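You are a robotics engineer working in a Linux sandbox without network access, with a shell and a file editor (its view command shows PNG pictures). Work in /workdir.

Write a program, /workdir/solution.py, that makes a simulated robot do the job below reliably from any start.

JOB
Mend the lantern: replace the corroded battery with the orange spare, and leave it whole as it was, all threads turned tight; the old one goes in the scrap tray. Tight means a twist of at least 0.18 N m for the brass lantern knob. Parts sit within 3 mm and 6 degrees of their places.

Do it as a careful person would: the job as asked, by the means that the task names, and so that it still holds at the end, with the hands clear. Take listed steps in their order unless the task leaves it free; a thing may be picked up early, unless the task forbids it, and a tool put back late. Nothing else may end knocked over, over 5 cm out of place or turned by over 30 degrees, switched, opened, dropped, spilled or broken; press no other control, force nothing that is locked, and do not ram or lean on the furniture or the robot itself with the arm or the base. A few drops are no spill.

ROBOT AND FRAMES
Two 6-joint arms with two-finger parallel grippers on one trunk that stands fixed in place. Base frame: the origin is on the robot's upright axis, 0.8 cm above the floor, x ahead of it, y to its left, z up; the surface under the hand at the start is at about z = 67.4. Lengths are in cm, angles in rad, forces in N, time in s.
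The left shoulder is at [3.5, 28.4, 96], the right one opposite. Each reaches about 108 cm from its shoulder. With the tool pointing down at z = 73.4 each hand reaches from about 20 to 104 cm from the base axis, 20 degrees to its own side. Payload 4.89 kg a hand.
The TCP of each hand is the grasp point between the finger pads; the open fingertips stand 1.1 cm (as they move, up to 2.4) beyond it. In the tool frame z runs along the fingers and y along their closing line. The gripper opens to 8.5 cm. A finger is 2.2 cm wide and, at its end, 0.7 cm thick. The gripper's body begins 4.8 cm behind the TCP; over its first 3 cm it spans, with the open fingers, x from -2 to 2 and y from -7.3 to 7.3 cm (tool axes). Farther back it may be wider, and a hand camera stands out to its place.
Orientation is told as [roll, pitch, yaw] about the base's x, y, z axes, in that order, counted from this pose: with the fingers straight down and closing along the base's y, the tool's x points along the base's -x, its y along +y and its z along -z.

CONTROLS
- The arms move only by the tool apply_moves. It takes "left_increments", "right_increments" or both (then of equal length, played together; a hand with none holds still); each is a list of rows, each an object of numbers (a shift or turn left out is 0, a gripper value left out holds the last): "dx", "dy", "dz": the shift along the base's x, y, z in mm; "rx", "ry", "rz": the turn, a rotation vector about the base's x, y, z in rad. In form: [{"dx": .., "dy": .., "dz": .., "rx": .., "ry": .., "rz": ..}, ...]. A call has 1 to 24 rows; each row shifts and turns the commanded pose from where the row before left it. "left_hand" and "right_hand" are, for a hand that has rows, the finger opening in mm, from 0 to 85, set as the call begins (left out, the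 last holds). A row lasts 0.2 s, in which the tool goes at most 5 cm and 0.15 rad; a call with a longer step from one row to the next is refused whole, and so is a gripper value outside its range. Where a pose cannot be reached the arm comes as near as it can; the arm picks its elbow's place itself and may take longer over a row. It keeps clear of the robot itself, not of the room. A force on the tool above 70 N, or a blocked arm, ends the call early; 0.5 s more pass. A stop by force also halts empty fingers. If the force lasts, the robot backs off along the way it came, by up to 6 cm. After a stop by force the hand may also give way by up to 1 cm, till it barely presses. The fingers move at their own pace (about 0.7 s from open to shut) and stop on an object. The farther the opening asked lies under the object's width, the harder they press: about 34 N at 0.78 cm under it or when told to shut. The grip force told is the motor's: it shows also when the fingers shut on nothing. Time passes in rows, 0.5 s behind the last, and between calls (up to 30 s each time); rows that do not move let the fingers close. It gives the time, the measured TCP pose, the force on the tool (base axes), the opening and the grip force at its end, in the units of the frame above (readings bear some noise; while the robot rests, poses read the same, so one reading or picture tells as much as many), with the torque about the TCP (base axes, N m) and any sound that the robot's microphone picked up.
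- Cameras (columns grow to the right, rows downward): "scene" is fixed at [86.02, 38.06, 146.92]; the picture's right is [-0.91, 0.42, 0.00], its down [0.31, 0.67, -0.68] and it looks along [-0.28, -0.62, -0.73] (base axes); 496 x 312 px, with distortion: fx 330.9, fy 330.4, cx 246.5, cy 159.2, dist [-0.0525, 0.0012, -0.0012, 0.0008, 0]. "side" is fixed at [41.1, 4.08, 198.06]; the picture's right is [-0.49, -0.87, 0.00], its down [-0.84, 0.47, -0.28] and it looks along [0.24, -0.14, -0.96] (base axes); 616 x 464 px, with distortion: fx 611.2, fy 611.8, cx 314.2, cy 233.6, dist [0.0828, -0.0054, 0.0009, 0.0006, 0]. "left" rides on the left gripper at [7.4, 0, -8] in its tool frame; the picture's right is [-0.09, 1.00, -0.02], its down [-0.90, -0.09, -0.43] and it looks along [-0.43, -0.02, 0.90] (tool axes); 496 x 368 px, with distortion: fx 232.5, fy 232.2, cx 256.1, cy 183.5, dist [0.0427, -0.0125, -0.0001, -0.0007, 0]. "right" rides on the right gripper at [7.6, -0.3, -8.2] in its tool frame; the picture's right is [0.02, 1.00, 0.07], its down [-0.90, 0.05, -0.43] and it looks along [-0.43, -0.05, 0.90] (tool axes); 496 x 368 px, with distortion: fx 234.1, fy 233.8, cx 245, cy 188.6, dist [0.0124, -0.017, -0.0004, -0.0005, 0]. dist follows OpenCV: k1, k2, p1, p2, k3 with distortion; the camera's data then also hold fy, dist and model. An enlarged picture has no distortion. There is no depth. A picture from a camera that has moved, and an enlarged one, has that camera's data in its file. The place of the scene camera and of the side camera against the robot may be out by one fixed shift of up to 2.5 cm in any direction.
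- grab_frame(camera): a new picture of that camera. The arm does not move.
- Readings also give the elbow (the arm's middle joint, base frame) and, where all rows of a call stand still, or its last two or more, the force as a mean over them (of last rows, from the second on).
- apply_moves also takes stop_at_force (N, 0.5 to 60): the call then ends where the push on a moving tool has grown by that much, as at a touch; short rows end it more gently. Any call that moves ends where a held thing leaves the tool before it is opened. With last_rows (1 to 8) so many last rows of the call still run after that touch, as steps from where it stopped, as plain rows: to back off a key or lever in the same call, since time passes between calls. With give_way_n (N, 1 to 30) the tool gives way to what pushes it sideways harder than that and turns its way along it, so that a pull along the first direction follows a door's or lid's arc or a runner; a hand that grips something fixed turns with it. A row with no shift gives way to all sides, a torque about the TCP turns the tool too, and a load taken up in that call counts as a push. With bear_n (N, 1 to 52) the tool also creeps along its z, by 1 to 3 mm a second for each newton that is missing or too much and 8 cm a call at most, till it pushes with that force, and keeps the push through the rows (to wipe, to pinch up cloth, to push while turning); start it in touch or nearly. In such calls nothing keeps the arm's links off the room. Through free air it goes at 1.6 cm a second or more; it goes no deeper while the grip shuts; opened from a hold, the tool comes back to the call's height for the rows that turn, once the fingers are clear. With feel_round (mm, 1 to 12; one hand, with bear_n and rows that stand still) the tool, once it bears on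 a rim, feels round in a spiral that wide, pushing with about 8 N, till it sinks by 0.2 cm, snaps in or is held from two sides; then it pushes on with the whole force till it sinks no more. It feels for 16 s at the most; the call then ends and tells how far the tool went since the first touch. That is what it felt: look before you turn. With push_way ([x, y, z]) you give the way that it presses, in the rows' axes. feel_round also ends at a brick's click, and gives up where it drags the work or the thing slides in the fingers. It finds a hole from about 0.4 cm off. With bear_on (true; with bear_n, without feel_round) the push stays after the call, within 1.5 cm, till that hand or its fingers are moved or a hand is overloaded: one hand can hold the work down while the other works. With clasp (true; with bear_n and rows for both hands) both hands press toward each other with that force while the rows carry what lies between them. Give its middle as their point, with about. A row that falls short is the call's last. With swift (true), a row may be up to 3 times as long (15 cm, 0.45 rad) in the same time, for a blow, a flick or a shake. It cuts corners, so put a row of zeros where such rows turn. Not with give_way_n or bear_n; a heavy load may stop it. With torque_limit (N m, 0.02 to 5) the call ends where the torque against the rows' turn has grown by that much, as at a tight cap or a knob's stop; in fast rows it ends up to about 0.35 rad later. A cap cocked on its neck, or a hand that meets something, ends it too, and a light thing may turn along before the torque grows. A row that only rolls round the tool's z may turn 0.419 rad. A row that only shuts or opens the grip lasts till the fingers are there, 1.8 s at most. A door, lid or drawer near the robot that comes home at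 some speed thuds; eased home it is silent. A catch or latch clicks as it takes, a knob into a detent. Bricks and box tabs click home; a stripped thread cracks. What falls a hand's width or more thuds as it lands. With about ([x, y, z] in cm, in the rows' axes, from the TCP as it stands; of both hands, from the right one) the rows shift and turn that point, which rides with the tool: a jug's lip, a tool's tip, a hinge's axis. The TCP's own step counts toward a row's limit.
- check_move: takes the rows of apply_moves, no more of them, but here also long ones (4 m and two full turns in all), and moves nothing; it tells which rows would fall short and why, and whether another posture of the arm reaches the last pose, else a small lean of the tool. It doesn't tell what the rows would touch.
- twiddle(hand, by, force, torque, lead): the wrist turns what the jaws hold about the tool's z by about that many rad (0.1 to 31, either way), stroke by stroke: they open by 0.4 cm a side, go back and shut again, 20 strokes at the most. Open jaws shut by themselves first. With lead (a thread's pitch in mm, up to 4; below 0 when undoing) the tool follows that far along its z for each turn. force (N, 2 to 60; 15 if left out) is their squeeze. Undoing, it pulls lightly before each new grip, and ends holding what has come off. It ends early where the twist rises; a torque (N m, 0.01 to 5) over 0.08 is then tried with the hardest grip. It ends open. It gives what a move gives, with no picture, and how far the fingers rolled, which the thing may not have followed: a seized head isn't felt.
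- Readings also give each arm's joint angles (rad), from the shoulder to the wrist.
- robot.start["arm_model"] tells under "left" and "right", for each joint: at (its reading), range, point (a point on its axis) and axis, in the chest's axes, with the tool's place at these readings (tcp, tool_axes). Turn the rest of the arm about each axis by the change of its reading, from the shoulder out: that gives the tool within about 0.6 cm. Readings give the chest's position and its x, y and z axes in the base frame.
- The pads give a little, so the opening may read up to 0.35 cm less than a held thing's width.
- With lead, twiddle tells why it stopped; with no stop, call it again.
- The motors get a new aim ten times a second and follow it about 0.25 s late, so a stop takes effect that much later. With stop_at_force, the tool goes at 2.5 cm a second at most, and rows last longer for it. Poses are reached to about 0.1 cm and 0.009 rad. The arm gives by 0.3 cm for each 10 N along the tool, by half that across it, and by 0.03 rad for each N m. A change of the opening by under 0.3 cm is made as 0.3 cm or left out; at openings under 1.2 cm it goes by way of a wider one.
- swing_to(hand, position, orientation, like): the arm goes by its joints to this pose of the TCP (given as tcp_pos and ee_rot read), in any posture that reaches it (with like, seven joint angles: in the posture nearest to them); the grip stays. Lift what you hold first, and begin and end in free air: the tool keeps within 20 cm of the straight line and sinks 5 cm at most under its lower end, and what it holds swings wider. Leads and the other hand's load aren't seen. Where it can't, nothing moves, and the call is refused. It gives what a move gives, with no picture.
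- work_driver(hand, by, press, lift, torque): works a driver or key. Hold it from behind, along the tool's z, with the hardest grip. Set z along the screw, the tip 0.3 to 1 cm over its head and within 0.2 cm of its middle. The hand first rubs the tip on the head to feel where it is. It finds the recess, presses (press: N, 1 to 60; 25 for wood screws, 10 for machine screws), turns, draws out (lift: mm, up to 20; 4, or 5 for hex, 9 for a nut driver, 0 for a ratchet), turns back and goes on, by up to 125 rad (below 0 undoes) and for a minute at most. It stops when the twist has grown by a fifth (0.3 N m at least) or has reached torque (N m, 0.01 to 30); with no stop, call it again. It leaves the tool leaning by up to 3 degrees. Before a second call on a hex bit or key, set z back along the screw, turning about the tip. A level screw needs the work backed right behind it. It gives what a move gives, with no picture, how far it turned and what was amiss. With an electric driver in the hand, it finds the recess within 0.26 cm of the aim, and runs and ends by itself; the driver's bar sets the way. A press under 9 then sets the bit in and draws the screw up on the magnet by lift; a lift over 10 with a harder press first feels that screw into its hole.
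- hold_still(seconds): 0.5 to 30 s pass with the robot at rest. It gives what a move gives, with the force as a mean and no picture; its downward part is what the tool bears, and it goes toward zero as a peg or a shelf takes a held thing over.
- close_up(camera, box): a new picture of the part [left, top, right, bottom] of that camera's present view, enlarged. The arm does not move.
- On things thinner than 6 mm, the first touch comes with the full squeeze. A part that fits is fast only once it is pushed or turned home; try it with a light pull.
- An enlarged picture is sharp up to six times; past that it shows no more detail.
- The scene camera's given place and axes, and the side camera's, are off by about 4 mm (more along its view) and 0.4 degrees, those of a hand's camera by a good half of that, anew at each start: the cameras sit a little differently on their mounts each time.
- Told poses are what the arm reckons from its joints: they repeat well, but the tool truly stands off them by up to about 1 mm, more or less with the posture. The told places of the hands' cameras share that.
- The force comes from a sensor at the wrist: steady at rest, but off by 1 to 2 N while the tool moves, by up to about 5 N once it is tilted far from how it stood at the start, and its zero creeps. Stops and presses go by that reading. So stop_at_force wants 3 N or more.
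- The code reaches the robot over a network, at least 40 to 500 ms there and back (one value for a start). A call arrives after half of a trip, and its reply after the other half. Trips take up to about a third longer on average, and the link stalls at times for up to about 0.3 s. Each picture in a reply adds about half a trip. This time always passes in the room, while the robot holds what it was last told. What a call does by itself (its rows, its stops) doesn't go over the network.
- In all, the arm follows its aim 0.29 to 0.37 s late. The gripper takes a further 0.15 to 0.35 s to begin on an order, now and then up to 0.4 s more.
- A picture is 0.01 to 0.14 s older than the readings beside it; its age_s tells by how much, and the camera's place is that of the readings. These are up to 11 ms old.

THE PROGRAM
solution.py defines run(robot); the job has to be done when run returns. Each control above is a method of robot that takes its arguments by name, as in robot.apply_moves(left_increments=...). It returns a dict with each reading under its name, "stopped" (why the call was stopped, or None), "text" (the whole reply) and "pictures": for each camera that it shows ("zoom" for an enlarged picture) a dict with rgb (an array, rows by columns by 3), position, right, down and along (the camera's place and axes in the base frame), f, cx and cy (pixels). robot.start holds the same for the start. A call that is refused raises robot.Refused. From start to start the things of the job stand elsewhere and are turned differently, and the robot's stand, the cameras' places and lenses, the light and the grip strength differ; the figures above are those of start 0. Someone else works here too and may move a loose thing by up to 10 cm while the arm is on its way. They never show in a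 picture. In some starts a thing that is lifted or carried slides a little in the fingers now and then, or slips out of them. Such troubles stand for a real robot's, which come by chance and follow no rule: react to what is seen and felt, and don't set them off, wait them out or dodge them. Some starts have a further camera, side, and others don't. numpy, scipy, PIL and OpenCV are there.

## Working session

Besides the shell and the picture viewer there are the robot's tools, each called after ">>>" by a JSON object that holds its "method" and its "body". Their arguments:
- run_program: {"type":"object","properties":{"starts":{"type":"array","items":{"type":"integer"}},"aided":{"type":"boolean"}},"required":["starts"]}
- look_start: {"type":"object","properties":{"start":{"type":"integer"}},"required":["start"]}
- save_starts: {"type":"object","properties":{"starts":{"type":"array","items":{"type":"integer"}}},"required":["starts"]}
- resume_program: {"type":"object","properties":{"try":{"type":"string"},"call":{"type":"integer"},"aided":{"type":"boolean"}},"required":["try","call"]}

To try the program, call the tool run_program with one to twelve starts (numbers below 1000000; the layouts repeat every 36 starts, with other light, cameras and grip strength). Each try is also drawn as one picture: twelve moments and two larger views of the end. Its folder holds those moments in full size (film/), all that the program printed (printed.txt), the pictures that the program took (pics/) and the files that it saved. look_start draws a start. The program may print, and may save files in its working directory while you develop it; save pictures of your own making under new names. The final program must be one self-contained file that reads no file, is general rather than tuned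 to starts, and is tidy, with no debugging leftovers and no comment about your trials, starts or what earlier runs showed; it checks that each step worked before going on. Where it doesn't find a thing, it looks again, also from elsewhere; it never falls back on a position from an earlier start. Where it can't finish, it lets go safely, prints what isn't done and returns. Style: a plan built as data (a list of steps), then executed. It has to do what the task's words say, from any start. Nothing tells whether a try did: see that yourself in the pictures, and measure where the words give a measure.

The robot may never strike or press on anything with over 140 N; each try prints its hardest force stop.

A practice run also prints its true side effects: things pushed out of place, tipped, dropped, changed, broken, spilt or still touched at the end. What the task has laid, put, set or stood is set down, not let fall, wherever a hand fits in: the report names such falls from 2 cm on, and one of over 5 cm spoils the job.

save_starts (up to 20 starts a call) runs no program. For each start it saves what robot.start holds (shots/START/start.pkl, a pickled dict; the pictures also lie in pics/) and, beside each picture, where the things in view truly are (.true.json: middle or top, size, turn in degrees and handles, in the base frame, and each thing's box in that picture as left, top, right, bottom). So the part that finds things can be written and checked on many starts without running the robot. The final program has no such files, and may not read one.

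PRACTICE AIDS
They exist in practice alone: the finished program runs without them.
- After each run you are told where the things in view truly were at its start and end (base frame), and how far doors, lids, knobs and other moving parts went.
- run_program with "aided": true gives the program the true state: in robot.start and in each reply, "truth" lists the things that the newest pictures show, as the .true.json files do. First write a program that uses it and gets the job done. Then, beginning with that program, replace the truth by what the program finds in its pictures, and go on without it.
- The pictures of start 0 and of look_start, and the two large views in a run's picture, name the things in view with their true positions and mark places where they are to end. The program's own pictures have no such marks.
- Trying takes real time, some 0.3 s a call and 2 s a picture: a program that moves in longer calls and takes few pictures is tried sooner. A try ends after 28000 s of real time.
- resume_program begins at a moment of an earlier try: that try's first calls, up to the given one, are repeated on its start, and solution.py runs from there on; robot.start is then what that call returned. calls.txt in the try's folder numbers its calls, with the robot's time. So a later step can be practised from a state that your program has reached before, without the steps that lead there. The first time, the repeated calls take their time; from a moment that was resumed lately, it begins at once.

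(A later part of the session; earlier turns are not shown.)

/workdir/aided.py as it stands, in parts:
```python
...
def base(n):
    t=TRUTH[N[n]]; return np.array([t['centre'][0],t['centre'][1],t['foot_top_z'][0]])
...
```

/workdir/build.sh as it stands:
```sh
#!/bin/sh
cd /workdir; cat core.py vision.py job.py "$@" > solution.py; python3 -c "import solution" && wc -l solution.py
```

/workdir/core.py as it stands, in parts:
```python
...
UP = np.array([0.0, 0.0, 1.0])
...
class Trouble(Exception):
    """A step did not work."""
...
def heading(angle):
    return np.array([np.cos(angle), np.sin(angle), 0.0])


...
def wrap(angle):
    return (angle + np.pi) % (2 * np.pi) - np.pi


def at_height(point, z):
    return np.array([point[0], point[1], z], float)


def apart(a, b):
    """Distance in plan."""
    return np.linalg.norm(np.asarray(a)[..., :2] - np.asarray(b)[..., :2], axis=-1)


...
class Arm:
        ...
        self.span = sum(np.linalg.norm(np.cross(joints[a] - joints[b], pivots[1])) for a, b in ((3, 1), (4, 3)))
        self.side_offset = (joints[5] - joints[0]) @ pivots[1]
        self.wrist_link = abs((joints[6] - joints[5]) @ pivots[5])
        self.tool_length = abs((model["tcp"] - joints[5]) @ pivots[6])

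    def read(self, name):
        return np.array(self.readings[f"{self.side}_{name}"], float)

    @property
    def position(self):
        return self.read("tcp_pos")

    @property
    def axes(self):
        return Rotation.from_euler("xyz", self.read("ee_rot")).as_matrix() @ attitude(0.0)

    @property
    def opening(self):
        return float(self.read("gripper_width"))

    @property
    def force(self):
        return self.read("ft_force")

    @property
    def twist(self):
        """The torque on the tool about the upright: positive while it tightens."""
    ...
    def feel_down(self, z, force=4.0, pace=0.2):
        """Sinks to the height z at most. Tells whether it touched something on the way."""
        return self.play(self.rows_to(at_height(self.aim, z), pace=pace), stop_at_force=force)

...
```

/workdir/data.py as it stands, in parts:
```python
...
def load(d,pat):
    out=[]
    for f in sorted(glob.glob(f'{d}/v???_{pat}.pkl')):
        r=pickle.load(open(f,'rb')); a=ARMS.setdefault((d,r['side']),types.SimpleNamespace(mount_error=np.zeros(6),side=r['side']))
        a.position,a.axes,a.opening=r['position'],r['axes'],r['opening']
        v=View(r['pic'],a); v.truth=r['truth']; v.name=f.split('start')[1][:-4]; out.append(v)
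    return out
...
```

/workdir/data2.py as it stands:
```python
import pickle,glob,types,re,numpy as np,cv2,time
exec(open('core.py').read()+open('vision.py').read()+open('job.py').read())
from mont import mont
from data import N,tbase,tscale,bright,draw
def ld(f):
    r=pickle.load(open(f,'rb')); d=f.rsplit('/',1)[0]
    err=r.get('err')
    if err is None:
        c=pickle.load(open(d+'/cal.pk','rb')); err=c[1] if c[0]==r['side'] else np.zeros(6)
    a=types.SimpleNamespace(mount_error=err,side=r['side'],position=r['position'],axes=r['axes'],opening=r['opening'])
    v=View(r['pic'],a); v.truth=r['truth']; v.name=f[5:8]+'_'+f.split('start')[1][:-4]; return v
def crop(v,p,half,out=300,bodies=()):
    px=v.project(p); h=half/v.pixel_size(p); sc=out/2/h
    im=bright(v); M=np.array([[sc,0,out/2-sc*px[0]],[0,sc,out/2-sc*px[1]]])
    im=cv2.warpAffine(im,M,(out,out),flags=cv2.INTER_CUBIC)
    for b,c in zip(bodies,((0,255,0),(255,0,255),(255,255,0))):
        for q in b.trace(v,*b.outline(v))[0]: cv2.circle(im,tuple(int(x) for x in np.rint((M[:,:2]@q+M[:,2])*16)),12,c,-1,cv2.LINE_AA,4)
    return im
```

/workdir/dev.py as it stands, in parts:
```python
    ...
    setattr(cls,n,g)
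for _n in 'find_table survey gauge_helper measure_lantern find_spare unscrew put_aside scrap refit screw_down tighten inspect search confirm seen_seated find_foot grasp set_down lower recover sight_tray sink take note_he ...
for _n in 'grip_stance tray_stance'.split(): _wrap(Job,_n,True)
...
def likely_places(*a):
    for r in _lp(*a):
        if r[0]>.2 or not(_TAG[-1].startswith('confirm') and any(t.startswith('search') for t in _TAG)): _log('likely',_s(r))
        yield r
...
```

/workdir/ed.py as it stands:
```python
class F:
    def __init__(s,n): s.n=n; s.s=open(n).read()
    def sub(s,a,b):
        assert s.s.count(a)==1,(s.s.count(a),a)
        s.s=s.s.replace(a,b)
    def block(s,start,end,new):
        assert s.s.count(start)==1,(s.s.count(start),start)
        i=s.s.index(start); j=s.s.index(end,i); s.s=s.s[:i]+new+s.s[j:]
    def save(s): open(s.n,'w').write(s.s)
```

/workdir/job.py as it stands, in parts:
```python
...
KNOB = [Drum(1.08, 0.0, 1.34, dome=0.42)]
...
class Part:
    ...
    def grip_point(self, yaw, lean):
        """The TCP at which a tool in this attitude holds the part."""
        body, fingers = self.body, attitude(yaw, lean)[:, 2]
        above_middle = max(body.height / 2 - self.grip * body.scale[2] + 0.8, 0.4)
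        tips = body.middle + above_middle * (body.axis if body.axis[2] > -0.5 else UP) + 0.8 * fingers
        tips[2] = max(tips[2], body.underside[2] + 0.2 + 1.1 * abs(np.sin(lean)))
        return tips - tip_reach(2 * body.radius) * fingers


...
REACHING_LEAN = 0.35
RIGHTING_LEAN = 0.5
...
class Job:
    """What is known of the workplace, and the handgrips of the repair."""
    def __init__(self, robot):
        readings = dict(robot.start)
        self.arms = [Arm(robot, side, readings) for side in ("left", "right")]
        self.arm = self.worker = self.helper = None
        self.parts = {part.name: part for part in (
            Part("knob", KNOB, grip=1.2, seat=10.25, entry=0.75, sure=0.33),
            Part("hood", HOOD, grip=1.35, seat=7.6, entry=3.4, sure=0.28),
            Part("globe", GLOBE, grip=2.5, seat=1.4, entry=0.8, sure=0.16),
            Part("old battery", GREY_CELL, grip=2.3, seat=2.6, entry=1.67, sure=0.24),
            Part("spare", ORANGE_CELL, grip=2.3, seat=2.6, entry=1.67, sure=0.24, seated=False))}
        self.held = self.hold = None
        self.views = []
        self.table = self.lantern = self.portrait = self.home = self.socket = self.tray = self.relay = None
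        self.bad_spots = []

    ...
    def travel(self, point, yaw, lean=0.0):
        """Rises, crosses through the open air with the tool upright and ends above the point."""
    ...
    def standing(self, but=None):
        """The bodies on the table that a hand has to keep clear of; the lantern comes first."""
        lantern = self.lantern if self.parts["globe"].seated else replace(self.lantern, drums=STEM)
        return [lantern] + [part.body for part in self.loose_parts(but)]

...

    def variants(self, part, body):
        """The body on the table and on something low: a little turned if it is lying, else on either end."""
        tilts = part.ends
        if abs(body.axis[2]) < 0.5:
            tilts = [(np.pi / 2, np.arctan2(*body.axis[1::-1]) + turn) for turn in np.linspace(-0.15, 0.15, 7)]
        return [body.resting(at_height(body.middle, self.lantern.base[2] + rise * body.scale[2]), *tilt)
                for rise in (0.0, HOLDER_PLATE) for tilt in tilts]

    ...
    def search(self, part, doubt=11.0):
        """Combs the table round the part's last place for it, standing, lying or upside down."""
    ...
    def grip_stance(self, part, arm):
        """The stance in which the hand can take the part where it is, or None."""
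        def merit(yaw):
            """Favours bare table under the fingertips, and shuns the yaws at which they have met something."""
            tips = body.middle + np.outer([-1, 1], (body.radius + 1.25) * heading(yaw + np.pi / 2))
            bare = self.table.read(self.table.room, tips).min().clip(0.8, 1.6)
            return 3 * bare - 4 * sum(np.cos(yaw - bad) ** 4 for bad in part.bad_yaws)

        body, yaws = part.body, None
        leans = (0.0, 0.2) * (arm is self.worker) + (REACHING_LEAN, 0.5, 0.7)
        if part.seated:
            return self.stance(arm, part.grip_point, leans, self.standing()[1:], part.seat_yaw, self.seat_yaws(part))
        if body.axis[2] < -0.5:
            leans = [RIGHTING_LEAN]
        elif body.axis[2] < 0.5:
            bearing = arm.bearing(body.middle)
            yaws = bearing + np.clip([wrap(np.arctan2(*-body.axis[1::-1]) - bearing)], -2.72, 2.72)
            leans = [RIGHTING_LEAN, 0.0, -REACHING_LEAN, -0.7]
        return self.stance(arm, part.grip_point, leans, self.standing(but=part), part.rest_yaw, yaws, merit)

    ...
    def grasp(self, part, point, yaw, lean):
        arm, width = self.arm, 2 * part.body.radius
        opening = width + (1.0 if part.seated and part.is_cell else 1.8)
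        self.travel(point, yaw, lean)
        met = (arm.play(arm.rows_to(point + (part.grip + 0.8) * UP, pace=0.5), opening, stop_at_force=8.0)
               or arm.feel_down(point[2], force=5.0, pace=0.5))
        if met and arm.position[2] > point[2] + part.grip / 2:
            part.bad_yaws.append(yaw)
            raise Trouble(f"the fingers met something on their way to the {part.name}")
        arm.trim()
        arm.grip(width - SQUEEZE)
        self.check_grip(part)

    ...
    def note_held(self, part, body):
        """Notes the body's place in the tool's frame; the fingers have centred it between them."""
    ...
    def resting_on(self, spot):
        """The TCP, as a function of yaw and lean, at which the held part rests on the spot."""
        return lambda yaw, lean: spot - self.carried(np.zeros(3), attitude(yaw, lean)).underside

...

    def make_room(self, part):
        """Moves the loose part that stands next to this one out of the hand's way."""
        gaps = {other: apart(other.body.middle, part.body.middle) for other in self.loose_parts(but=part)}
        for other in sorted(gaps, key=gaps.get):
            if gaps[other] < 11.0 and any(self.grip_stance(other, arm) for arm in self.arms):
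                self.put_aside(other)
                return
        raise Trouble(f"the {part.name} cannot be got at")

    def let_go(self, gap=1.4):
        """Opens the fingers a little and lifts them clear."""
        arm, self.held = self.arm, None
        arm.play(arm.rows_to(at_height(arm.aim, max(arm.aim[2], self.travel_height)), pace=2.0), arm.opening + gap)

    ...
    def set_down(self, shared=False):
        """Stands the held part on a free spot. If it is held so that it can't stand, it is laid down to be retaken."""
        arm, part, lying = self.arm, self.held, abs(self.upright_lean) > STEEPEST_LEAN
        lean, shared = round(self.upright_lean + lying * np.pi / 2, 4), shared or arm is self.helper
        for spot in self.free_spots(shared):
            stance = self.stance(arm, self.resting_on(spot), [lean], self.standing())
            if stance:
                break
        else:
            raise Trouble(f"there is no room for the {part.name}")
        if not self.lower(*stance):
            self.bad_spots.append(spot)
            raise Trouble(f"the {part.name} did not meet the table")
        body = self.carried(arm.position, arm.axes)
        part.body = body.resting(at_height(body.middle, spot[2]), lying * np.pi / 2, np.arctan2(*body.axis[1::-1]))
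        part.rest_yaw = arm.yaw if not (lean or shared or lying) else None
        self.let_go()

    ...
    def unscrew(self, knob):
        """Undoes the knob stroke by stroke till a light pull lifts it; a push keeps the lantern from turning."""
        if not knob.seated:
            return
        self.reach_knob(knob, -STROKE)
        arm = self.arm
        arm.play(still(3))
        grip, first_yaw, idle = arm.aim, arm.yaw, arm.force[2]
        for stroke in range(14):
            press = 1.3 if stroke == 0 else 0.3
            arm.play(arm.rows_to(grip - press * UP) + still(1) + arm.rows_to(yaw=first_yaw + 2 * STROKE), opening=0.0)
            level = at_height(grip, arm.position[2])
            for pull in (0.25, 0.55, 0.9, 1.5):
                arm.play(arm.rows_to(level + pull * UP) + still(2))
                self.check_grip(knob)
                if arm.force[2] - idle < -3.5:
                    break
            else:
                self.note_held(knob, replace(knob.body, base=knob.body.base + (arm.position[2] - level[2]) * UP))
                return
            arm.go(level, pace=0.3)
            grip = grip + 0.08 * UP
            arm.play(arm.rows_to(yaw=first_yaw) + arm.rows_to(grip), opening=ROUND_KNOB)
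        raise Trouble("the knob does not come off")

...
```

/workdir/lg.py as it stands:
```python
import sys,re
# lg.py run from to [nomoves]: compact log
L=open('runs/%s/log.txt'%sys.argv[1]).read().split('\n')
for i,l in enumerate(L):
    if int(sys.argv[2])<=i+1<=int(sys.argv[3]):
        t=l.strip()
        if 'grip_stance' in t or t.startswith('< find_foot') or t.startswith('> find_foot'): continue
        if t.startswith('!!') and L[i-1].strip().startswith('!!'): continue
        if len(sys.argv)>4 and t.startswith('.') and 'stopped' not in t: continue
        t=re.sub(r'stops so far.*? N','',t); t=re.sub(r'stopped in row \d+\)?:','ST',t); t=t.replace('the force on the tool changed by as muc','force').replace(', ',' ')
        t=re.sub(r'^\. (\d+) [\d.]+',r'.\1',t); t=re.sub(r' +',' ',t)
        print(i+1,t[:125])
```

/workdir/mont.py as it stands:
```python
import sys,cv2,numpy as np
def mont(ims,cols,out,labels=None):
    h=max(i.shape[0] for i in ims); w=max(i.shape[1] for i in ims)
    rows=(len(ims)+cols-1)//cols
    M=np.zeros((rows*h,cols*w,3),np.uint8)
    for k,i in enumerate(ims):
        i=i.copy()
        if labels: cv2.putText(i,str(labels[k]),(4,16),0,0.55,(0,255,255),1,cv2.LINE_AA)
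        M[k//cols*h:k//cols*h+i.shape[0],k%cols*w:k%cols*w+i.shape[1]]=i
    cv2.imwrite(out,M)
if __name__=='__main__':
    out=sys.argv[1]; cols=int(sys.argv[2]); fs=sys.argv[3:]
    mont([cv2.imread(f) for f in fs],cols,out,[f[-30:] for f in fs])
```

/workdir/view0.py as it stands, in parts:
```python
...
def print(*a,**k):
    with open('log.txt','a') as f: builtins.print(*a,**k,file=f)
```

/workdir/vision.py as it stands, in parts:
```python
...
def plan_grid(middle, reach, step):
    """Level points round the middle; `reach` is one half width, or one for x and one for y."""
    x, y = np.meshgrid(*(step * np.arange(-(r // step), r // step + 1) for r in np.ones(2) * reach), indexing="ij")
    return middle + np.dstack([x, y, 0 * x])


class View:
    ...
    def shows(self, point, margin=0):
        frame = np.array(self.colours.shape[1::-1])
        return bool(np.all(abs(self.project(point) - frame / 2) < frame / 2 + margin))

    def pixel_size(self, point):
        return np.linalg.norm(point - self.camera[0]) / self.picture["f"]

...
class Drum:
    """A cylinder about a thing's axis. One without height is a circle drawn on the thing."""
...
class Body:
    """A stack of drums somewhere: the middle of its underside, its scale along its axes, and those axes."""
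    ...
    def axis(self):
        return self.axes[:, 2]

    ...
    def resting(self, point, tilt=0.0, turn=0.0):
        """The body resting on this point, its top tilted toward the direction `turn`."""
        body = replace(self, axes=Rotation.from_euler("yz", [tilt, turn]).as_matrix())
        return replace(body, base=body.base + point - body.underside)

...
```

View /workdir/v/a.png

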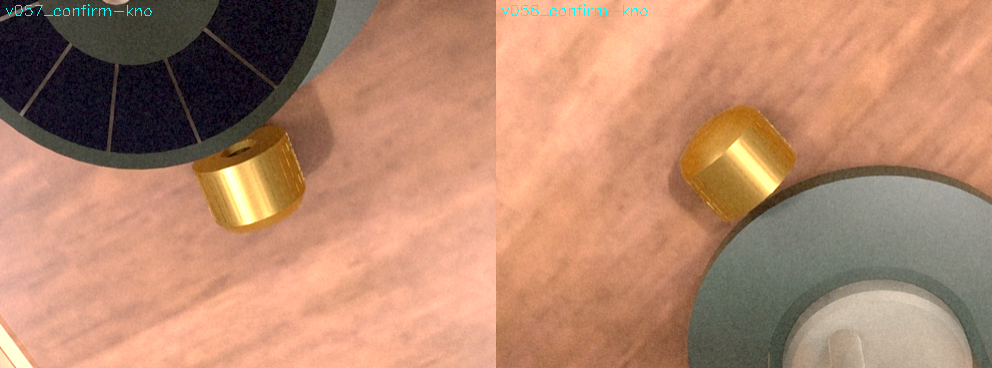

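```bash
cd /workdir && cat > t_flip.py <<'E'
from data2 import *
# lying knob: both directions
for d in sorted(glob.glob('runs/0[23]*')):
    fs=sorted(glob.glob(d+'/v*_confirm-kno.pkl')); last=None
    for a,b in zip(fs[::2],fs[1::2]):
        t=pickle.load(open(b,'rb'))['truth'].get('brass lantern knob')
        if not t or not 70<t.get('tilt',0)<110: continue
        c=np.array(t['centre']); vs=[ld(a),ld(b)]
        if not all(v.shows(c,-130) for v in vs) or (last is not None and apart(c,last)<.3): continue
        last=c; m=re.findall(r'LANTERN B\[(.*?)\] \[(.*?)\]',open(d+'/log.txt').read())[-1]; base,sc=(np.array(x.split(),float) for x in m)
        B=Body(KNOB,np.zeros(3),sc); sh=plan_grid(np.zeros(3),.8,1.5*vs[0].pixel_size(c)); T=np.arange(0,2*np.pi,np.pi/40)
        R=[next(likely_places([B.resting(at_height(c,base[2]),np.pi/2,u)],vs,sh)) for u in T]; S=np.array([r[0] for r in R]); i=S.argmax(); k=np.argmax(S*(np.cos(T-T[i])<-.5))
        print(b[5:26],'best %.2f err %.2f | flipped %.2f err %.2f'%(S[i],apart(R[i][1].middle,c),S[k],apart(R[k][1].middle,c)),heading(T[i]).round(2))
E
python3 t_flip.py; python3 - <<'E'
import re,glob,collections,numpy as np
D=collections.defaultdict(list)
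for f in sorted(glob.glob('runs/0[23]*/log.txt')):
    if '/021_' in f: continue
    L=[l.strip() for l in open(f)]; name=None
    for i,l in enumerate(L):
        if l.startswith('> note_held'): name=l.split()[2]
        if l.startswith('> sink') and any(x.startswith('> set_down') for x in L[i-8:i]):
            j=i+1
            while L[j+1].startswith('.'): j+=1
            D[name].append(float(re.search(r'\[(.*?)\]',L[j]).group(1).split(',')[2])-float(l.split()[2]))
for k,v in D.items(): print(k,len(v),np.median(v).round(2),np.sort(v)[-10:].round(2))
E
```

```text
021_start37/v025_conf best 0.39 err 0.03 | flipped 0.34 err 0.43 [-0.23  0.97  0.  ]
021_start52/v023_conf best 0.48 err 0.07 | flipped 0.37 err 0.35 [ 0.65 -0.76  0.  ]
033_start129/v056_con best 0.44 err 0.03 | flipped 0.42 err 0.39 [ 0.76 -0.65  0.  ]
knob 83 -0.02 [0.02 0.03 0.03 0.03 0.03 0.04 0.04 0.05 0.05 0.51]
hood 88 0.03 [0.07 0.07 0.07 0.07 0.07 0.08 0.1  0.1  0.35 0.43]
globe 76 0.05 [0.06 0.07 0.07 0.07 0.07 0.07 0.07 0.08 0.08 0.09]
spare 31 0.03 [0.04 0.04 0.04 0.07 0.07 0.09 0.12 0.18 0.21 1.15]
old 16 -0.01 [-0.01 -0.01 -0.01  0.01  0.01  0.01  0.04  0.07  0.16  0.17]
```

```bash
cd /workdir && python3 - <<'E'
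import re,glob,numpy as np
H=[]
for f in sorted(glob.glob('runs/0[23]*/log.txt')):
    if '/021_' in f: continue
    L=[l.strip() for l in open(f)]
    i=next((i for i,l in enumerate(L) if l.startswith('> note_held knob')),None)
    if i is None: continue
    h=float(re.search(r'\[(.*?)\]',L[i+1]).group(1).split()[2]); H.append(h)
    u=max(k for k in range(i) if L[k].startswith('> unscrew')); g=[l for l in L[u:i] if l.startswith('< reach_knob')][-1].split()[-1]
    if any('left the tool' in l for l in L[i:i+11]): print(f[5:17],h,'gap',g)
print(np.percentile(H,[0,10,25,50,75,90,100]))
E
python3 lg.py 030_start219 66 100 | cut -c1-80 | grep -v "^[0-9]* [<>]" | awk 'NR<=9 || NR>22'; sed 's/^# lying.*/KNOB=KNOB+[Drum(0.3,0.0,0.0)]/' t_flip.py > t_flip2.py; python3 t_flip2.py
```

```text
022_start91/ 2.99 gap 0.06
023_start117 2.86 gap 0.15
027_start180 2.84 gap 0.06
030_start219 3.01 gap 0.00
032_start57/ 2.61 gap 0.03
[2.53   2.724  2.77   2.83   2.8875 2.94   3.05  ]
67 .50 l [79.77 34.46 79.68] [-0.004 -2.698] F [-0.7 0.3 0.2] T 0.02 w 3.27
68 .51 l [79.76 34.46 79.68] [-0.004 -2.698] F [-0.8 0.1 0.2] T 0.02 w 3.27
69 .52 l [79.9 34.49 79.78] [-0.004 -2.698] F [-0.8 0.0 0.1] T 0.01 w 3.27
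71 .53 l [79.9 34.49 79.79] [-0.004 -2.698] F [-0.8 0.2 0.3] T 0.0 w 3.27
72 .54 l [79.98 34.43 79.8] [0.007 2.85] F [-5.6 -0.4 27.2] T -0.02 w 2.13
73 .55 l [79.88 34.51 79.84] [0.002 2.852] F [-0.3 0.5 -7.3] T 0.01 w 2.13
74 .56 l [79.89 34.5 79.82] [0.003 2.852] F [-1.4 0.1 -0.1] T 0.0 w 2.13
75 .57 l [79.93 34.46 79.86] [-0.002 -2.705] F [-0.9 0.2 -0.2] T 0.01 w 3.33
76 .58 l [79.94 34.45 79.93] [0.0 2.852] F [-3.0 0.9 7.7] T -0.01 w 2.16
90 .72 l [79.88 34.48 80.12] [0.003 2.857] F [-1.6 0.1 -0.2] T -0.01 w 2.16
91 .73 l [79.88 34.46 80.14] [-0.005 -2.702] F [-0.6 0.4 -0.1] T -0.02 w 3.36
92 .74 l [79.9 34.49 80.24] [-0.003 2.852] F [-1.0 2.3 7.6] T -0.02 w 2.13
93 .75 l [79.93 34.45 80.27] [-0.005 2.854] F [-0.5 0.6 -7.6] T 0.0 w 2.13
94 .76 l [79.97 34.48 80.25] [-0.003 2.854] F [-0.5 1.0 -2.5] T 0.0 w 2.13
95 .77 l [79.91 34.45 80.28] [-0.002 -2.702] F [-0.5 0.2 -0.1] T -0.01 w 3.33
96 .78 l [79.91 34.51 80.36] [-0.002 2.852] F [-1.9 1.3 7.6] T 0.0 w 2.16
97 .79 l [79.87 34.48 80.65] [-0.002 2.853] F [-0.8 0.2 -1.0] T -0.01 w 2.16
98 .80 l [79.88 34.47 80.93] [-0.002 2.853] F [-0.6 0.5 -1.2] T -0.02 w 2.16
99 .81 l [79.9 34.48 81.29] [-0.002 2.853] F [-0.7 0.3 -0.7] T -0.01 w 2.16
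100 .82 l [79.9 34.45 81.86] [-0.002 2.853] F [-0.5 0.0 -1.3] T -0.02 w 2.16
021_start37/v025_conf best 0.39 err 0.03 | flipped 0.33 err 0.42 [-0.23  0.97  0.  ]
021_start52/v023_conf best 0.44 err 0.07 | flipped 0.40 err 0.35 [ 0.65 -0.76  0.  ]
033_start129/v056_con best 0.41 err 0.03 | flipped 0.37 err 0.39 [ 0.76 -0.65  0.  ]
```

```bash
cd /workdir && cp job.py job_v5.py && python3 - <<'E'
from ed import F
j=F('job.py')
j.sub('''        above_middle = max(body.height / 2 - self.grip * body.scale[2] + 0.8, 0.4)
''','''        above_middle = max(body.height / 2 - self.grip * body.scale[2] + 0.8, 0.48 if body.is_lying else 0.2)
''')
j.sub('KNOB, grip=1.2,','KNOB, grip=1.45,')
j.sub('grip = grip + 0.08 * UP','grip = grip + 0.04 * UP')
j.block('    def variants(self','        return [body.resting(at_height(body.middle, self.lantern.base[2] + rise','''    def variants(self, part, body):
        """The body either way round, on the table and on something low; if it is lying, also a little turned."""
        tilts = part.ends
        if body.is_lying:
            tilts = [(np.pi / 2, body.turn + flip + turn) for flip, _ in tilts for turn in np.linspace(-0.15, 0.15, 7)]
''')
j.sub('''        elif body.axis[2] < 0.5:
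            bearing = arm.bearing(body.middle)
            yaws = bearing + np.clip([wrap(np.arctan2(*-body.axis[1::-1]) - bearing)], -2.72, 2.72)
            leans = [RIGHTING_LEAN, 0.0, -REACHING_LEAN, -0.7]
''','''        elif body.is_lying:
            bearing = arm.bearing(body.middle)
            yaws = bearing + np.clip([wrap(body.turn + np.pi - bearing)], -2.72, 2.72)
            leans = [] if part.bad_yaws else [RIGHTING_LEAN, 0.0, -REACHING_LEAN, -0.7]
''')
j.sub('''        if met and arm.position[2] > point[2] + part.grip / 2:
            part.bad_yaws.append(yaw)
            raise Trouble(f"the fingers met something on their way to the {part.name}")
''','''        if met:
            part.bad_yaws.append(yaw)
            if arm.position[2] > point[2] + part.grip / 2:
                raise Trouble(f"the fingers met something on their way to the {part.name}")
''')
j.sub('lying * np.pi / 2, np.arctan2(*body.axis[1::-1]))','lying * np.pi / 2, body.turn)')
j.sub('''    def make_room(self, part):
        """Moves the loose part that stands next to this one out of the hand's way."""
''','''    def pull_clear(self, part):
        """Takes a lying part by its ends or flanks and lays it on a free spot. Tells whether there was a way."""
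        body = part.body
        for width, yaw in ((body.height, body.turn + np.pi / 2), (2 * body.radius, body.turn)):
            lump = replace(part, body=Body([Drum(width / 2, 0.0, 2 * body.radius)], body.underside, np.ones(3)))
            stance = self.stance(self.arm, lump.grip_point, (0.0, REACHING_LEAN), self.standing(but=part),
                                 yaws=yaw + np.pi * np.arange(-3, 3))
            if stance and not any(abs(np.sin(yaw - bad)) < 0.5 for bad in part.bad_yaws[-1:]):
                self.grasp(lump, *stance)
                self.note_held(lump, lump.body)
                part.bad_yaws = []
                self.set_down()
                part.body = body.resting(lump.body.base, np.pi / 2, body.turn + self.arm.yaw - stance[1])
                return True
        return False

    def make_room(self, part):
        """Gets a part out of a tight place, or the loose part next to it out of the hand's way."""
        if part.body.is_lying and self.pull_clear(part):
            return
''')
j.save()
v=F('vision.py')
v.sub('''    @property
    def middle(self):''','''    @property
    def is_lying(self):
        return abs(self.axis[2]) < 0.5

    @property
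    def turn(self):
        """The direction in plan toward which its top points."""
        return np.arctan2(self.axis[1], self.axis[0])

    @property
    def middle(self):''')
v.save()
d=F('dev.py'); d.sub("'find_table survey ","'pull_clear find_table survey "); d.save()
E
cat > inj5.py <<'E'


# ---- practice only: lays the knob or a cell against the lantern's foot
_seen=set(); _nh=Job.note_held
def _note(self,part,body):
    _nh(self,part,body)
    if part.name in('hood','globe') or part.name in _seen or self.arm is not self.worker: return
    _seen.add(part.name)
    rng=np.random.default_rng(int(1000*sum(self.arm.robot.start['left_tcp_pos']))+len(_seen))
    for _ in range(80):
        yaw=self.arm.bearing(self.lantern.base)+rng.uniform(-2.7,2.7)
        spot=self.lantern.base+(self.lantern.radius+self.hold.radius+0.4)*rng.choice([-1,1])*heading(yaw+np.pi/2)+(0.0 if part.is_cell else 0.9)*UP
        if self.table.read(self.table.inset,spot[None])[0]<6: continue
        st=self.stance(self.arm,self.resting_on(spot),[self.upright_lean-(0.85 if part.is_cell else 1.15)],self.standing()[1:],yaw,np.array([yaw]))
        if st: break
    else: return
    self.travel(*st); self.arm.feel_down(st[0][2]+.1,force=7,pace=.4); self.let_go(gap=0.5); part.body=self.hold.resting(at_height(spot,self.lantern.base[2]))
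    raise Trouble('LAID '+part.name)
Job.note_held=_note
E
./build.sh dev.py inj5.py; awk 'length>120' core.py vision.py job.py
```

```text
1640 solution.py
```

>>> {"method": "run_program", "body": {"starts": [165,59,61,65], "aided": true}}

```text
start 165: the program ran to its end; ended at 1614 s after 615 calls; force stops 0; side effects: none; picture: runs/034_start165/film.png
truly, at the start (base frame, cm): cast lantern foot middle [79.9, -6.6, 74.0], turned -42.0 degrees; clear lantern globe middle [79.9, -6.6, 73.3], turned -42.0 degrees; solar lantern hood middle [79.9, -6.6, 77.1], turned -42.0 degrees; orange spare middle [59.1, 10.3, 72.1], turned -136.0 degrees; brass lantern knob middle [79.9, -6.6, 79.2], turned 74.0 degrees; corroded battery middle [79.0, -5.7, 73.6], turned -42.0 degrees; scrap top [98.4, -8.4, 68.9], turned -40.0 degrees; spare cell holder middle [57.7, 11.3, 69.8], turned -37.0 degrees; light meter power button middle [65.0, 28.7, 70.6], slid to -0.0 (shut 0.0, open 0.2); flashlight button middle [49.3, 36.9, 71.5], slid to -0.0 (shut 0.0, open 0.2); light meter middle [63.9, 31.6, 70.0], turned 21.0 degrees; red flashlight middle [49.0, 35.5, 70.2], turned 76.0 degrees
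truly, at the end (base frame, cm): cast lantern foot middle [79.9, -6.6, 74.0], turned -42.0 degrees; clear lantern globe middle [75.8, 7.7, 71.9], turned -33.0 degrees; solar lantern hood middle [66.7, 6.1, 69.6], turned -30.0 degrees; orange spare middle [59.1, 10.3, 72.1], turned -136.0 degrees; brass lantern knob middle [89.3, -14.8, 69.5], turned 55.0 degrees; corroded battery middle [85.3, -5.1, 69.2], turned 20.0 degrees; scrap top [98.4, -8.4, 68.9], turned -40.0 degrees; flashlight button middle [49.3, 36.9, 71.5], slid to -0.0 (shut 0.0, open 0.2); red flashlight middle [49.0, 35.5, 70.2], turned 76.0 degrees; log pad middle [42.4, 47.1, 68.9], turned -27.0 degrees; light meter middle [63.9, 31.6, 70.0], turned 21.0 degrees; light meter power button middle [65.0, 28.7, 70.6], slid to -0.0 (shut 0.0, open 0.2); brass compass middle [62.4, 45.5, 69.1], turned -35.0 degrees; spare cell holder middle [57.7, 11.3, 69.8], turned -37.0 degrees; blue lens cloth middle [50.5, 61.6, 68.6], its own corners [[40.9, 59.1, 68.6], [52.4, 52.8, 68.9], [59.5, 63.7, 68.6], [48.0, 70.1, 68.8]], 100% lying open
truly, parts that move: light meter power button slides from 0 (shut) to 2 (open) mm: -0 at the start, -0 to -0 on the way, -0 at the end; flashlight button slides from 0 (shut) to 2 (open) mm: -0 at the start, -0 to -0 on the way, -0 at the end; tachometer button slides from 0 (shut) to 2 (open) mm: -0 at the start, -0 to -0 on the way, -0 at the end; copper pickup ring turns from -20 (shut) to 20 (open) degrees: -1.9 at the start, -1.9 to -1.9 on the way, -1.9 at the end; pickup leads turns from -4 (shut) to 30 (open) degrees: -0.7 at the start, -0.7 to -0.7 on the way, -0.7 at the end; tester jaw slides from 9 (shut) to 0 (open) mm: 0 at the start, 0 to 0 on the way, 0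 at the end
Trouble: LAID knob
Trouble: LAID old battery
Trouble: the old battery does not come into the hand
Trouble: the old battery does not come into the hand
Trouble: the old battery does not come into the hand
Not done: lay the old battery in the scrap tray; put the spare in; put the globe back; put the hood back; set the knob on the rod; screw the knob tight; stand the lantern where it was; look the work over; take the hands away.

start 59: the program ran to its end; ended at 2248 s after 1076 calls; force stops 0; side effects: none; picture: runs/034_start59/film.png
truly, at the start (base frame, cm): cast lantern foot middle [72.2, 5.4, 70.2], turned -81.0 degrees; clear lantern globe middle [72.2, 5.4, 69.5], turned -81.0 degrees; solar lantern hood middle [72.2, 5.4, 73.1], turned -81.0 degrees; orange spare middle [74.1, 30.1, 68.4], turned 154.0 degrees; brass lantern knob middle [72.2, 5.4, 75.1], turned 121.0 degrees; corroded battery middle [72.0, 6.6, 69.8], turned -81.0 degrees; scrap top [80.5, -16.1, 65.4], turned -90.0 degrees; spare cell holder middle [71.9, 30.4, 66.2], turned -54.0 degrees; light meter power button middle [83.6, 40.7, 67.1], slid to -0.0 (shut 0.0, open 0.2); scrap tray middle [80.5, -16.1, 66.2], turned -90.0 degrees; light meter middle [86.7, 41.0, 66.5], turned -85.0 degrees
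truly, at the end (base frame, cm): cast lantern foot middle [72.2, 5.5, 70.2], turned -81.0 degrees; clear lantern globe middle [80.3, 15.4, 68.2], turned -120.0 degrees; solar lantern hood middle [81.9, -1.9, 66.1], turned -59.0 degrees; orange spare middle [74.1, 30.1, 68.4], turned 154.0 degrees; brass lantern knob middle [71.2, 16.2, 65.9], turned 125.0 degrees; corroded battery middle [77.9, 6.5, 65.7], turned 177.0 degrees; scrap top [80.5, -16.1, 65.4], turned -90.0 degrees; spare cell holder middle [71.9, 30.4, 66.2], turned -54.0 degrees
truly, parts that move: light meter power button slides from 0 (shut) to 2 (open) mm: -0 at the start, -0 to -0 on the way, -0 at the end; tachometer button slides from 0 (shut) to 2 (open) mm: -0 at the start, -0 to -0 on the way, -0 at the end; copper pickup ring turns from -20 (shut) to 20 (open) degrees: -0.3 at the start, -0.3 to -0.3 on the way, -0.3 at the end; tester jaw slides from 8 (shut) to 0 (open) mm: 0 at the start, 0 to 0 on the way, 0 at the end; green board lead turns from 0 (shut) to 40 (open) degrees: 8 at the start, 8 to 8 on the way, 8 at the end; pickup leads turns from -4 (shut) to 30 (open) degrees: 0.1 at the start, 0.1 to 0.1 on the way, 0.1 at the end; flashlight button slides from 0 (shut) to 2 (open) mm: -0 at the start, -0 to -0 on the way, -0 at the end
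Trouble: LAID knob
Trouble: the knob is not to be found
Trouble: LAID old battery
Trouble: the old battery does not come into the hand
Trouble: the old battery does not come into the hand
Trouble: the old battery does not come into the hand
Not done: lay the old battery in the scrap tray; put the spare in; put the globe back; put the hood back; set the knob on the rod; screw the knob tight; stand the lantern where it was; look the work over; take the hands away.

start 61: the program ran to its end; ended at 286 s after 111 calls; force stops 3, the hardest at 651 N; side effects: the hand isn't clear of gl hood; picture: runs/034_start61/film.png
truly, at the start (base frame, cm): cast lantern foot middle [87.3, -23.3, 72.1], turned -34.0 degrees; clear lantern globe middle [87.3, -23.3, 71.4], turned -34.0 degrees; solar lantern hood middle [87.3, -23.3, 75.1], turned -34.0 degrees; orange spare middle [93.1, -4.0, 70.3], turned -64.0 degrees; brass lantern knob middle [87.3, -23.3, 76.9], turned 118.0 degrees; corroded battery middle [86.3, -22.7, 71.7], turned -34.0 degrees; scrap top [79.7, -41.8, 67.3], turned -92.0 degrees; scrap tray middle [79.7, -41.8, 68.0], turned -92.0 degrees; spare cell holder middle [93.9, -2.0, 68.2], turned -63.0 degrees
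truly, at the end (base frame, cm): cast lantern foot middle [97.6, -27.0, 72.1], turned -54.0 degrees; clear lantern globe middle [97.7, -27.0, 71.4], turned 45.0 degrees; solar lantern hood middle [97.7, -27.0, 75.1], turned 47.0 degrees; orange spare middle [93.1, -4.0, 70.3], turned -64.0 degrees; brass lantern knob middle [87.5, -23.1, 67.8], turned 118.0 degrees; corroded battery middle [96.9, -26.0, 71.7], turned -57.0 degrees; scrap top [79.7, -41.8, 67.3], turned -92.0 degrees; tachometer button middle [97.9, -44.2, 69.7], slid to -0.0 (shut 0.0, open 0.2); optical tachometer middle [98.8, -43.6, 68.3], turned -55.0 degrees; scrap tray middle [79.7, -41.8, 68.0], turned -92.0 degrees; circuit drawing middle [108.2, -29.1, 67.0], its own corners [[102.9, -18.3, 67.0], [100.5, -38.3, 67.0], [113.4, -39.8, 67.2], [115.8, -19.9, 67.0]], 100% lying open; blank sheet middle [108.2, -28.6, 67.0], its own corners [[102.7, -18.0, 67.0], [100.8, -38.0, 67.0], [113.8, -39.2, 67.0], [115.6, -19.2, 67.0]], 100% lying open; battery tester middle [100.6, -56.9, 68.3], turned -77.0 degrees; tester jaw middle [102.6, -59.4, 69.2], slid to 0.0 (shut 0.9, open 0.0); green driver board middle [111.6, -54.2, 67.9], turned -85.0 degrees; yellow rotor middle [117.1, -46.8, 68.8], turned -120.0 degrees
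truly, parts that move: tachometer button slides from 0 (shut) to 2 (open) mm: -0 at the start, -0 to -0 on the way, -0 at the end; light meter power button slides from 0 (shut) to 2 (open) mm: -0 at the start, -0 to -0 on the way, -0 at the end; copper pickup ring turns from -20 (shut) to 20 (open) degrees: -1.1 at the start, -1.1 to -1.1 on the way, -1.1 at the end; tester jaw slides from 9 (shut) to 0 (open) mm: 0 at the start, 0 to 0 on the way, 0 at the end
Trouble: LAID knob
Trouble: stopped in row 1 (right hand): the force on the tool passed its limit at 651 N (the readings are from after the stop); the commanded pose is now the measured one
Trouble: stopped in row 1 (right hand): the force on the tool passed its limit at 134 N (the readings are from after the stop); the commanded pose is now the measured one
Trouble: stopped in row 1 (right hand): the force on the tool passed its limit at 197 N (the readings are from after the stop); the commanded pose is now the measured one
Trouble: the right arm fell short of its aim
Trouble: the right arm fell short of its aim
Trouble: the right arm fell short of its aim
Trouble: the right arm fell short of its aim
Trouble: the right arm fell short of its aim
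Trouble: the right arm fell short of its aim
Not done: put the knob aside; put the hood aside; put the globe aside; lay the old battery in the scrap tray; put the spare in; put the globe back; put the hood back; set the knob on the rod; screw the knob tight; stand the lantern where it was; look the work over; take the hands away.

start 65: the program ran to its end; ended at 254 s after 108 calls; force stops 1, the hardest at 675 N; side effects: none; picture: runs/034_start65/film.png
truly, at the start (base frame, cm): cast lantern foot middle [78.4, 3.5, 71.6], turned -103.0 degrees; clear lantern globe middle [78.4, 3.5, 70.9], turned -103.0 degrees; solar lantern hood middle [78.4, 3.5, 74.5], turned -103.0 degrees; orange spare middle [84.3, 22.4, 69.8], turned 168.0 degrees; brass lantern knob middle [78.4, 3.5, 76.5], turned 75.0 degrees; corroded battery middle [78.7, 4.7, 71.2], turned -103.0 degrees; scrap top [81.5, -12.1, 66.9], turned -135.0 degrees; scrap tray middle [81.5, -12.1, 67.6], turned -135.0 degrees; battery tester middle [92.3, -29.5, 67.7], turned -71.0 degrees
truly, at the end (base frame, cm): cast lantern foot middle [87.9, 6.0, 71.6], turned -88.0 degrees; clear lantern globe middle [87.9, 6.0, 70.9], turned -92.0 degrees; solar lantern hood middle [87.9, 6.0, 74.5], turned -96.0 degrees; orange spare middle [84.3, 22.4, 69.8], turned 168.0 degrees; brass lantern knob middle [72.5, 5.6, 67.3], turned 10.0 degrees; corroded battery middle [87.8, 7.2, 71.2], turned -92.0 degrees; scrap top [81.5, -12.1, 66.9], turned -135.0 degrees; spare cell holder middle [85.6, 25.0, 67.7], turned -90.0 degrees; blank sheet middle [98.9, -1.8, 66.5], its own corners [[92.7, 8.7, 66.5], [91.8, -11.7, 66.5], [105.0, -12.3, 66.5], [106.0, 8.1, 66.5]],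 100% lying open; circuit drawing middle [98.8, -2.3, 66.5], its own corners [[93.0, 8.4, 66.5], [91.5, -12.0, 66.5], [104.7, -13.0, 66.7], [106.2, 7.4, 66.5]], 100% lying open; copper pickup ring middle [109.3, 10.1, 67.0], turned to -0.5 degrees (shut -20.0, open 20.0); solar transmitter board middle [109.7, 15.9, 67.2], turned -144.0 degrees; scrap tray middle [81.5, -12.1, 67.6], turned -135.0 degrees; tile-mounted pulse motor middle [110.8, 3.2, 69.4], turned -94.0 degrees; white rotor middle [111.2, -0.3, 69.2], turned -108.0 degrees; light meter power button middle [103.3, 36.4, 68.7], slid to -0.0 (shut 0.0, open 0.2)
truly, parts that move: tachometer button slides from 0 (shut) to 2 (open) mm: -0 at the start, -0 to -0 on the way, -0 at the end; pickup leads turns from -4 (shut) to 30 (open) degrees: -0.1 at the start, -0.1 to -0.1 on the way, -0.1 at the end; copper pickup ring turns from -20 (shut) to 20 (open) degrees: -0.5 at the start, -0.5 to -0.5 on the way, -0.5 at the end; light meter power button slides from 0 (shut) to 2 (open) mm: -0 at the start, -0 to -0 on the way, -0 at the end; flashlight button slides from 0 (shut) to 2 (open) mm: -0 at the start, -0 to -0 on the way, -0 at the end
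Trouble: LAID knob
Trouble: stopped in row 1 (left hand): the force on the tool passed its limit at 675 N (the readings are from after the stop); the commanded pose is now the measured one
Trouble: the left arm fell short of its aim
Trouble: the left arm fell short of its aim
Trouble: the left arm fell short of its aim
Trouble: the left arm fell short of its aim
Trouble: the left arm fell short of its aim
Trouble: the left arm fell short of its aim
Trouble: the left arm fell short of its aim
Trouble: the left arm fell short of its aim
Not done: put the knob aside; put the hood aside; put the globe aside; lay the old battery in the scrap tray; put the spare in; put the globe back; put the hood back; set the knob on the rod; screw the knob tight; stand the lantern where it was; look the work over; take the hands away.
```

```bash
cd /workdir && ls && ls runs | tail -20 && cat lg.py && cat build.sh && wc -l core.py vision.py job.py
```

```text
aided.py
audit.py
body.py
build.sh
core.py
core_v1.py
core_v2.py
core_v3.py
core_v4.py
data.py
data2.py
dev.py
e1.py
ed.py
exp1.py
exp2.py
gam.py
inj.py
inj2.py
inj3.py
inj4.py
inj5.py
job.py
job_v1.py
job_v2.py
job_v3.py
job_v4.py
job_v5.py
kn.py
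lg.py
lib0.py
marg.py
mkstart.py
mont.py
oldviews.pk
pics
pl1.py
reach.py
runs
sh.py
shots
solution.py
solution_031.py
start0
summ.py
sv.py
t1.py
t10.py
t11.py
t12.py
t13.py
t14.py
t15.py
t16.py
t17.py
t18.py
t19.py
t2.py
t20.py
t3.py
t4.py
t5.py
t6.py
t7.py
t8.py
t9.py
t_cal.py
t_edge.py
t_flip.py
t_flip2.py
t_h.pk
t_h.py
t_j.py
t_p.py
t_room.py
tl.py
v
view0.py
vision.py
vision_v1.py
vision_v2.py
vision_v3.py
vision_v4.py
yw.py
031_start23
031_start24
031_start25
031_start26
031_start27
031_start28
031_start29
031_start30
031_start31
032_start57
032_start58
032_start60
033_start129
033_start255
033_start256
033_start93
034_start165
034_start59
034_start61
034_start65
import sys,re
# lg.py run from to [nomoves]: compact log
L=open('runs/%s/log.txt'%sys.argv[1]).read().split('\n')
for i,l in enumerate(L):
    if int(sys.argv[2])<=i+1<=int(sys.argv[3]):
        t=l.strip()
        if 'grip_stance' in t or t.startswith('< find_foot') or t.startswith('> find_foot'): continue
        if t.startswith('!!') and L[i-1].strip().startswith('!!'): continue
        if len(sys.argv)>4 and t.startswith('.') and 'stopped' not in t: continue
        t=re.sub(r'stops so far.*? N','',t); t=re.sub(r'stopped in row \d+\)?:','ST',t); t=t.replace('the force on the tool changed by as muc','force').replace(', ',' ')
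        t=re.sub(r'^\. (\d+) [\d.]+',r'.\1',t); t=re.sub(r' +',' ',t)
        print(i+1,t[:125])
#!/bin/sh
cd /workdir; cat core.py vision.py job.py "$@" > solution.py; python3 -c "import solution" && wc -l solution.py
  282 core.py
  375 vision.py
  896 job.py
 1553 total
```

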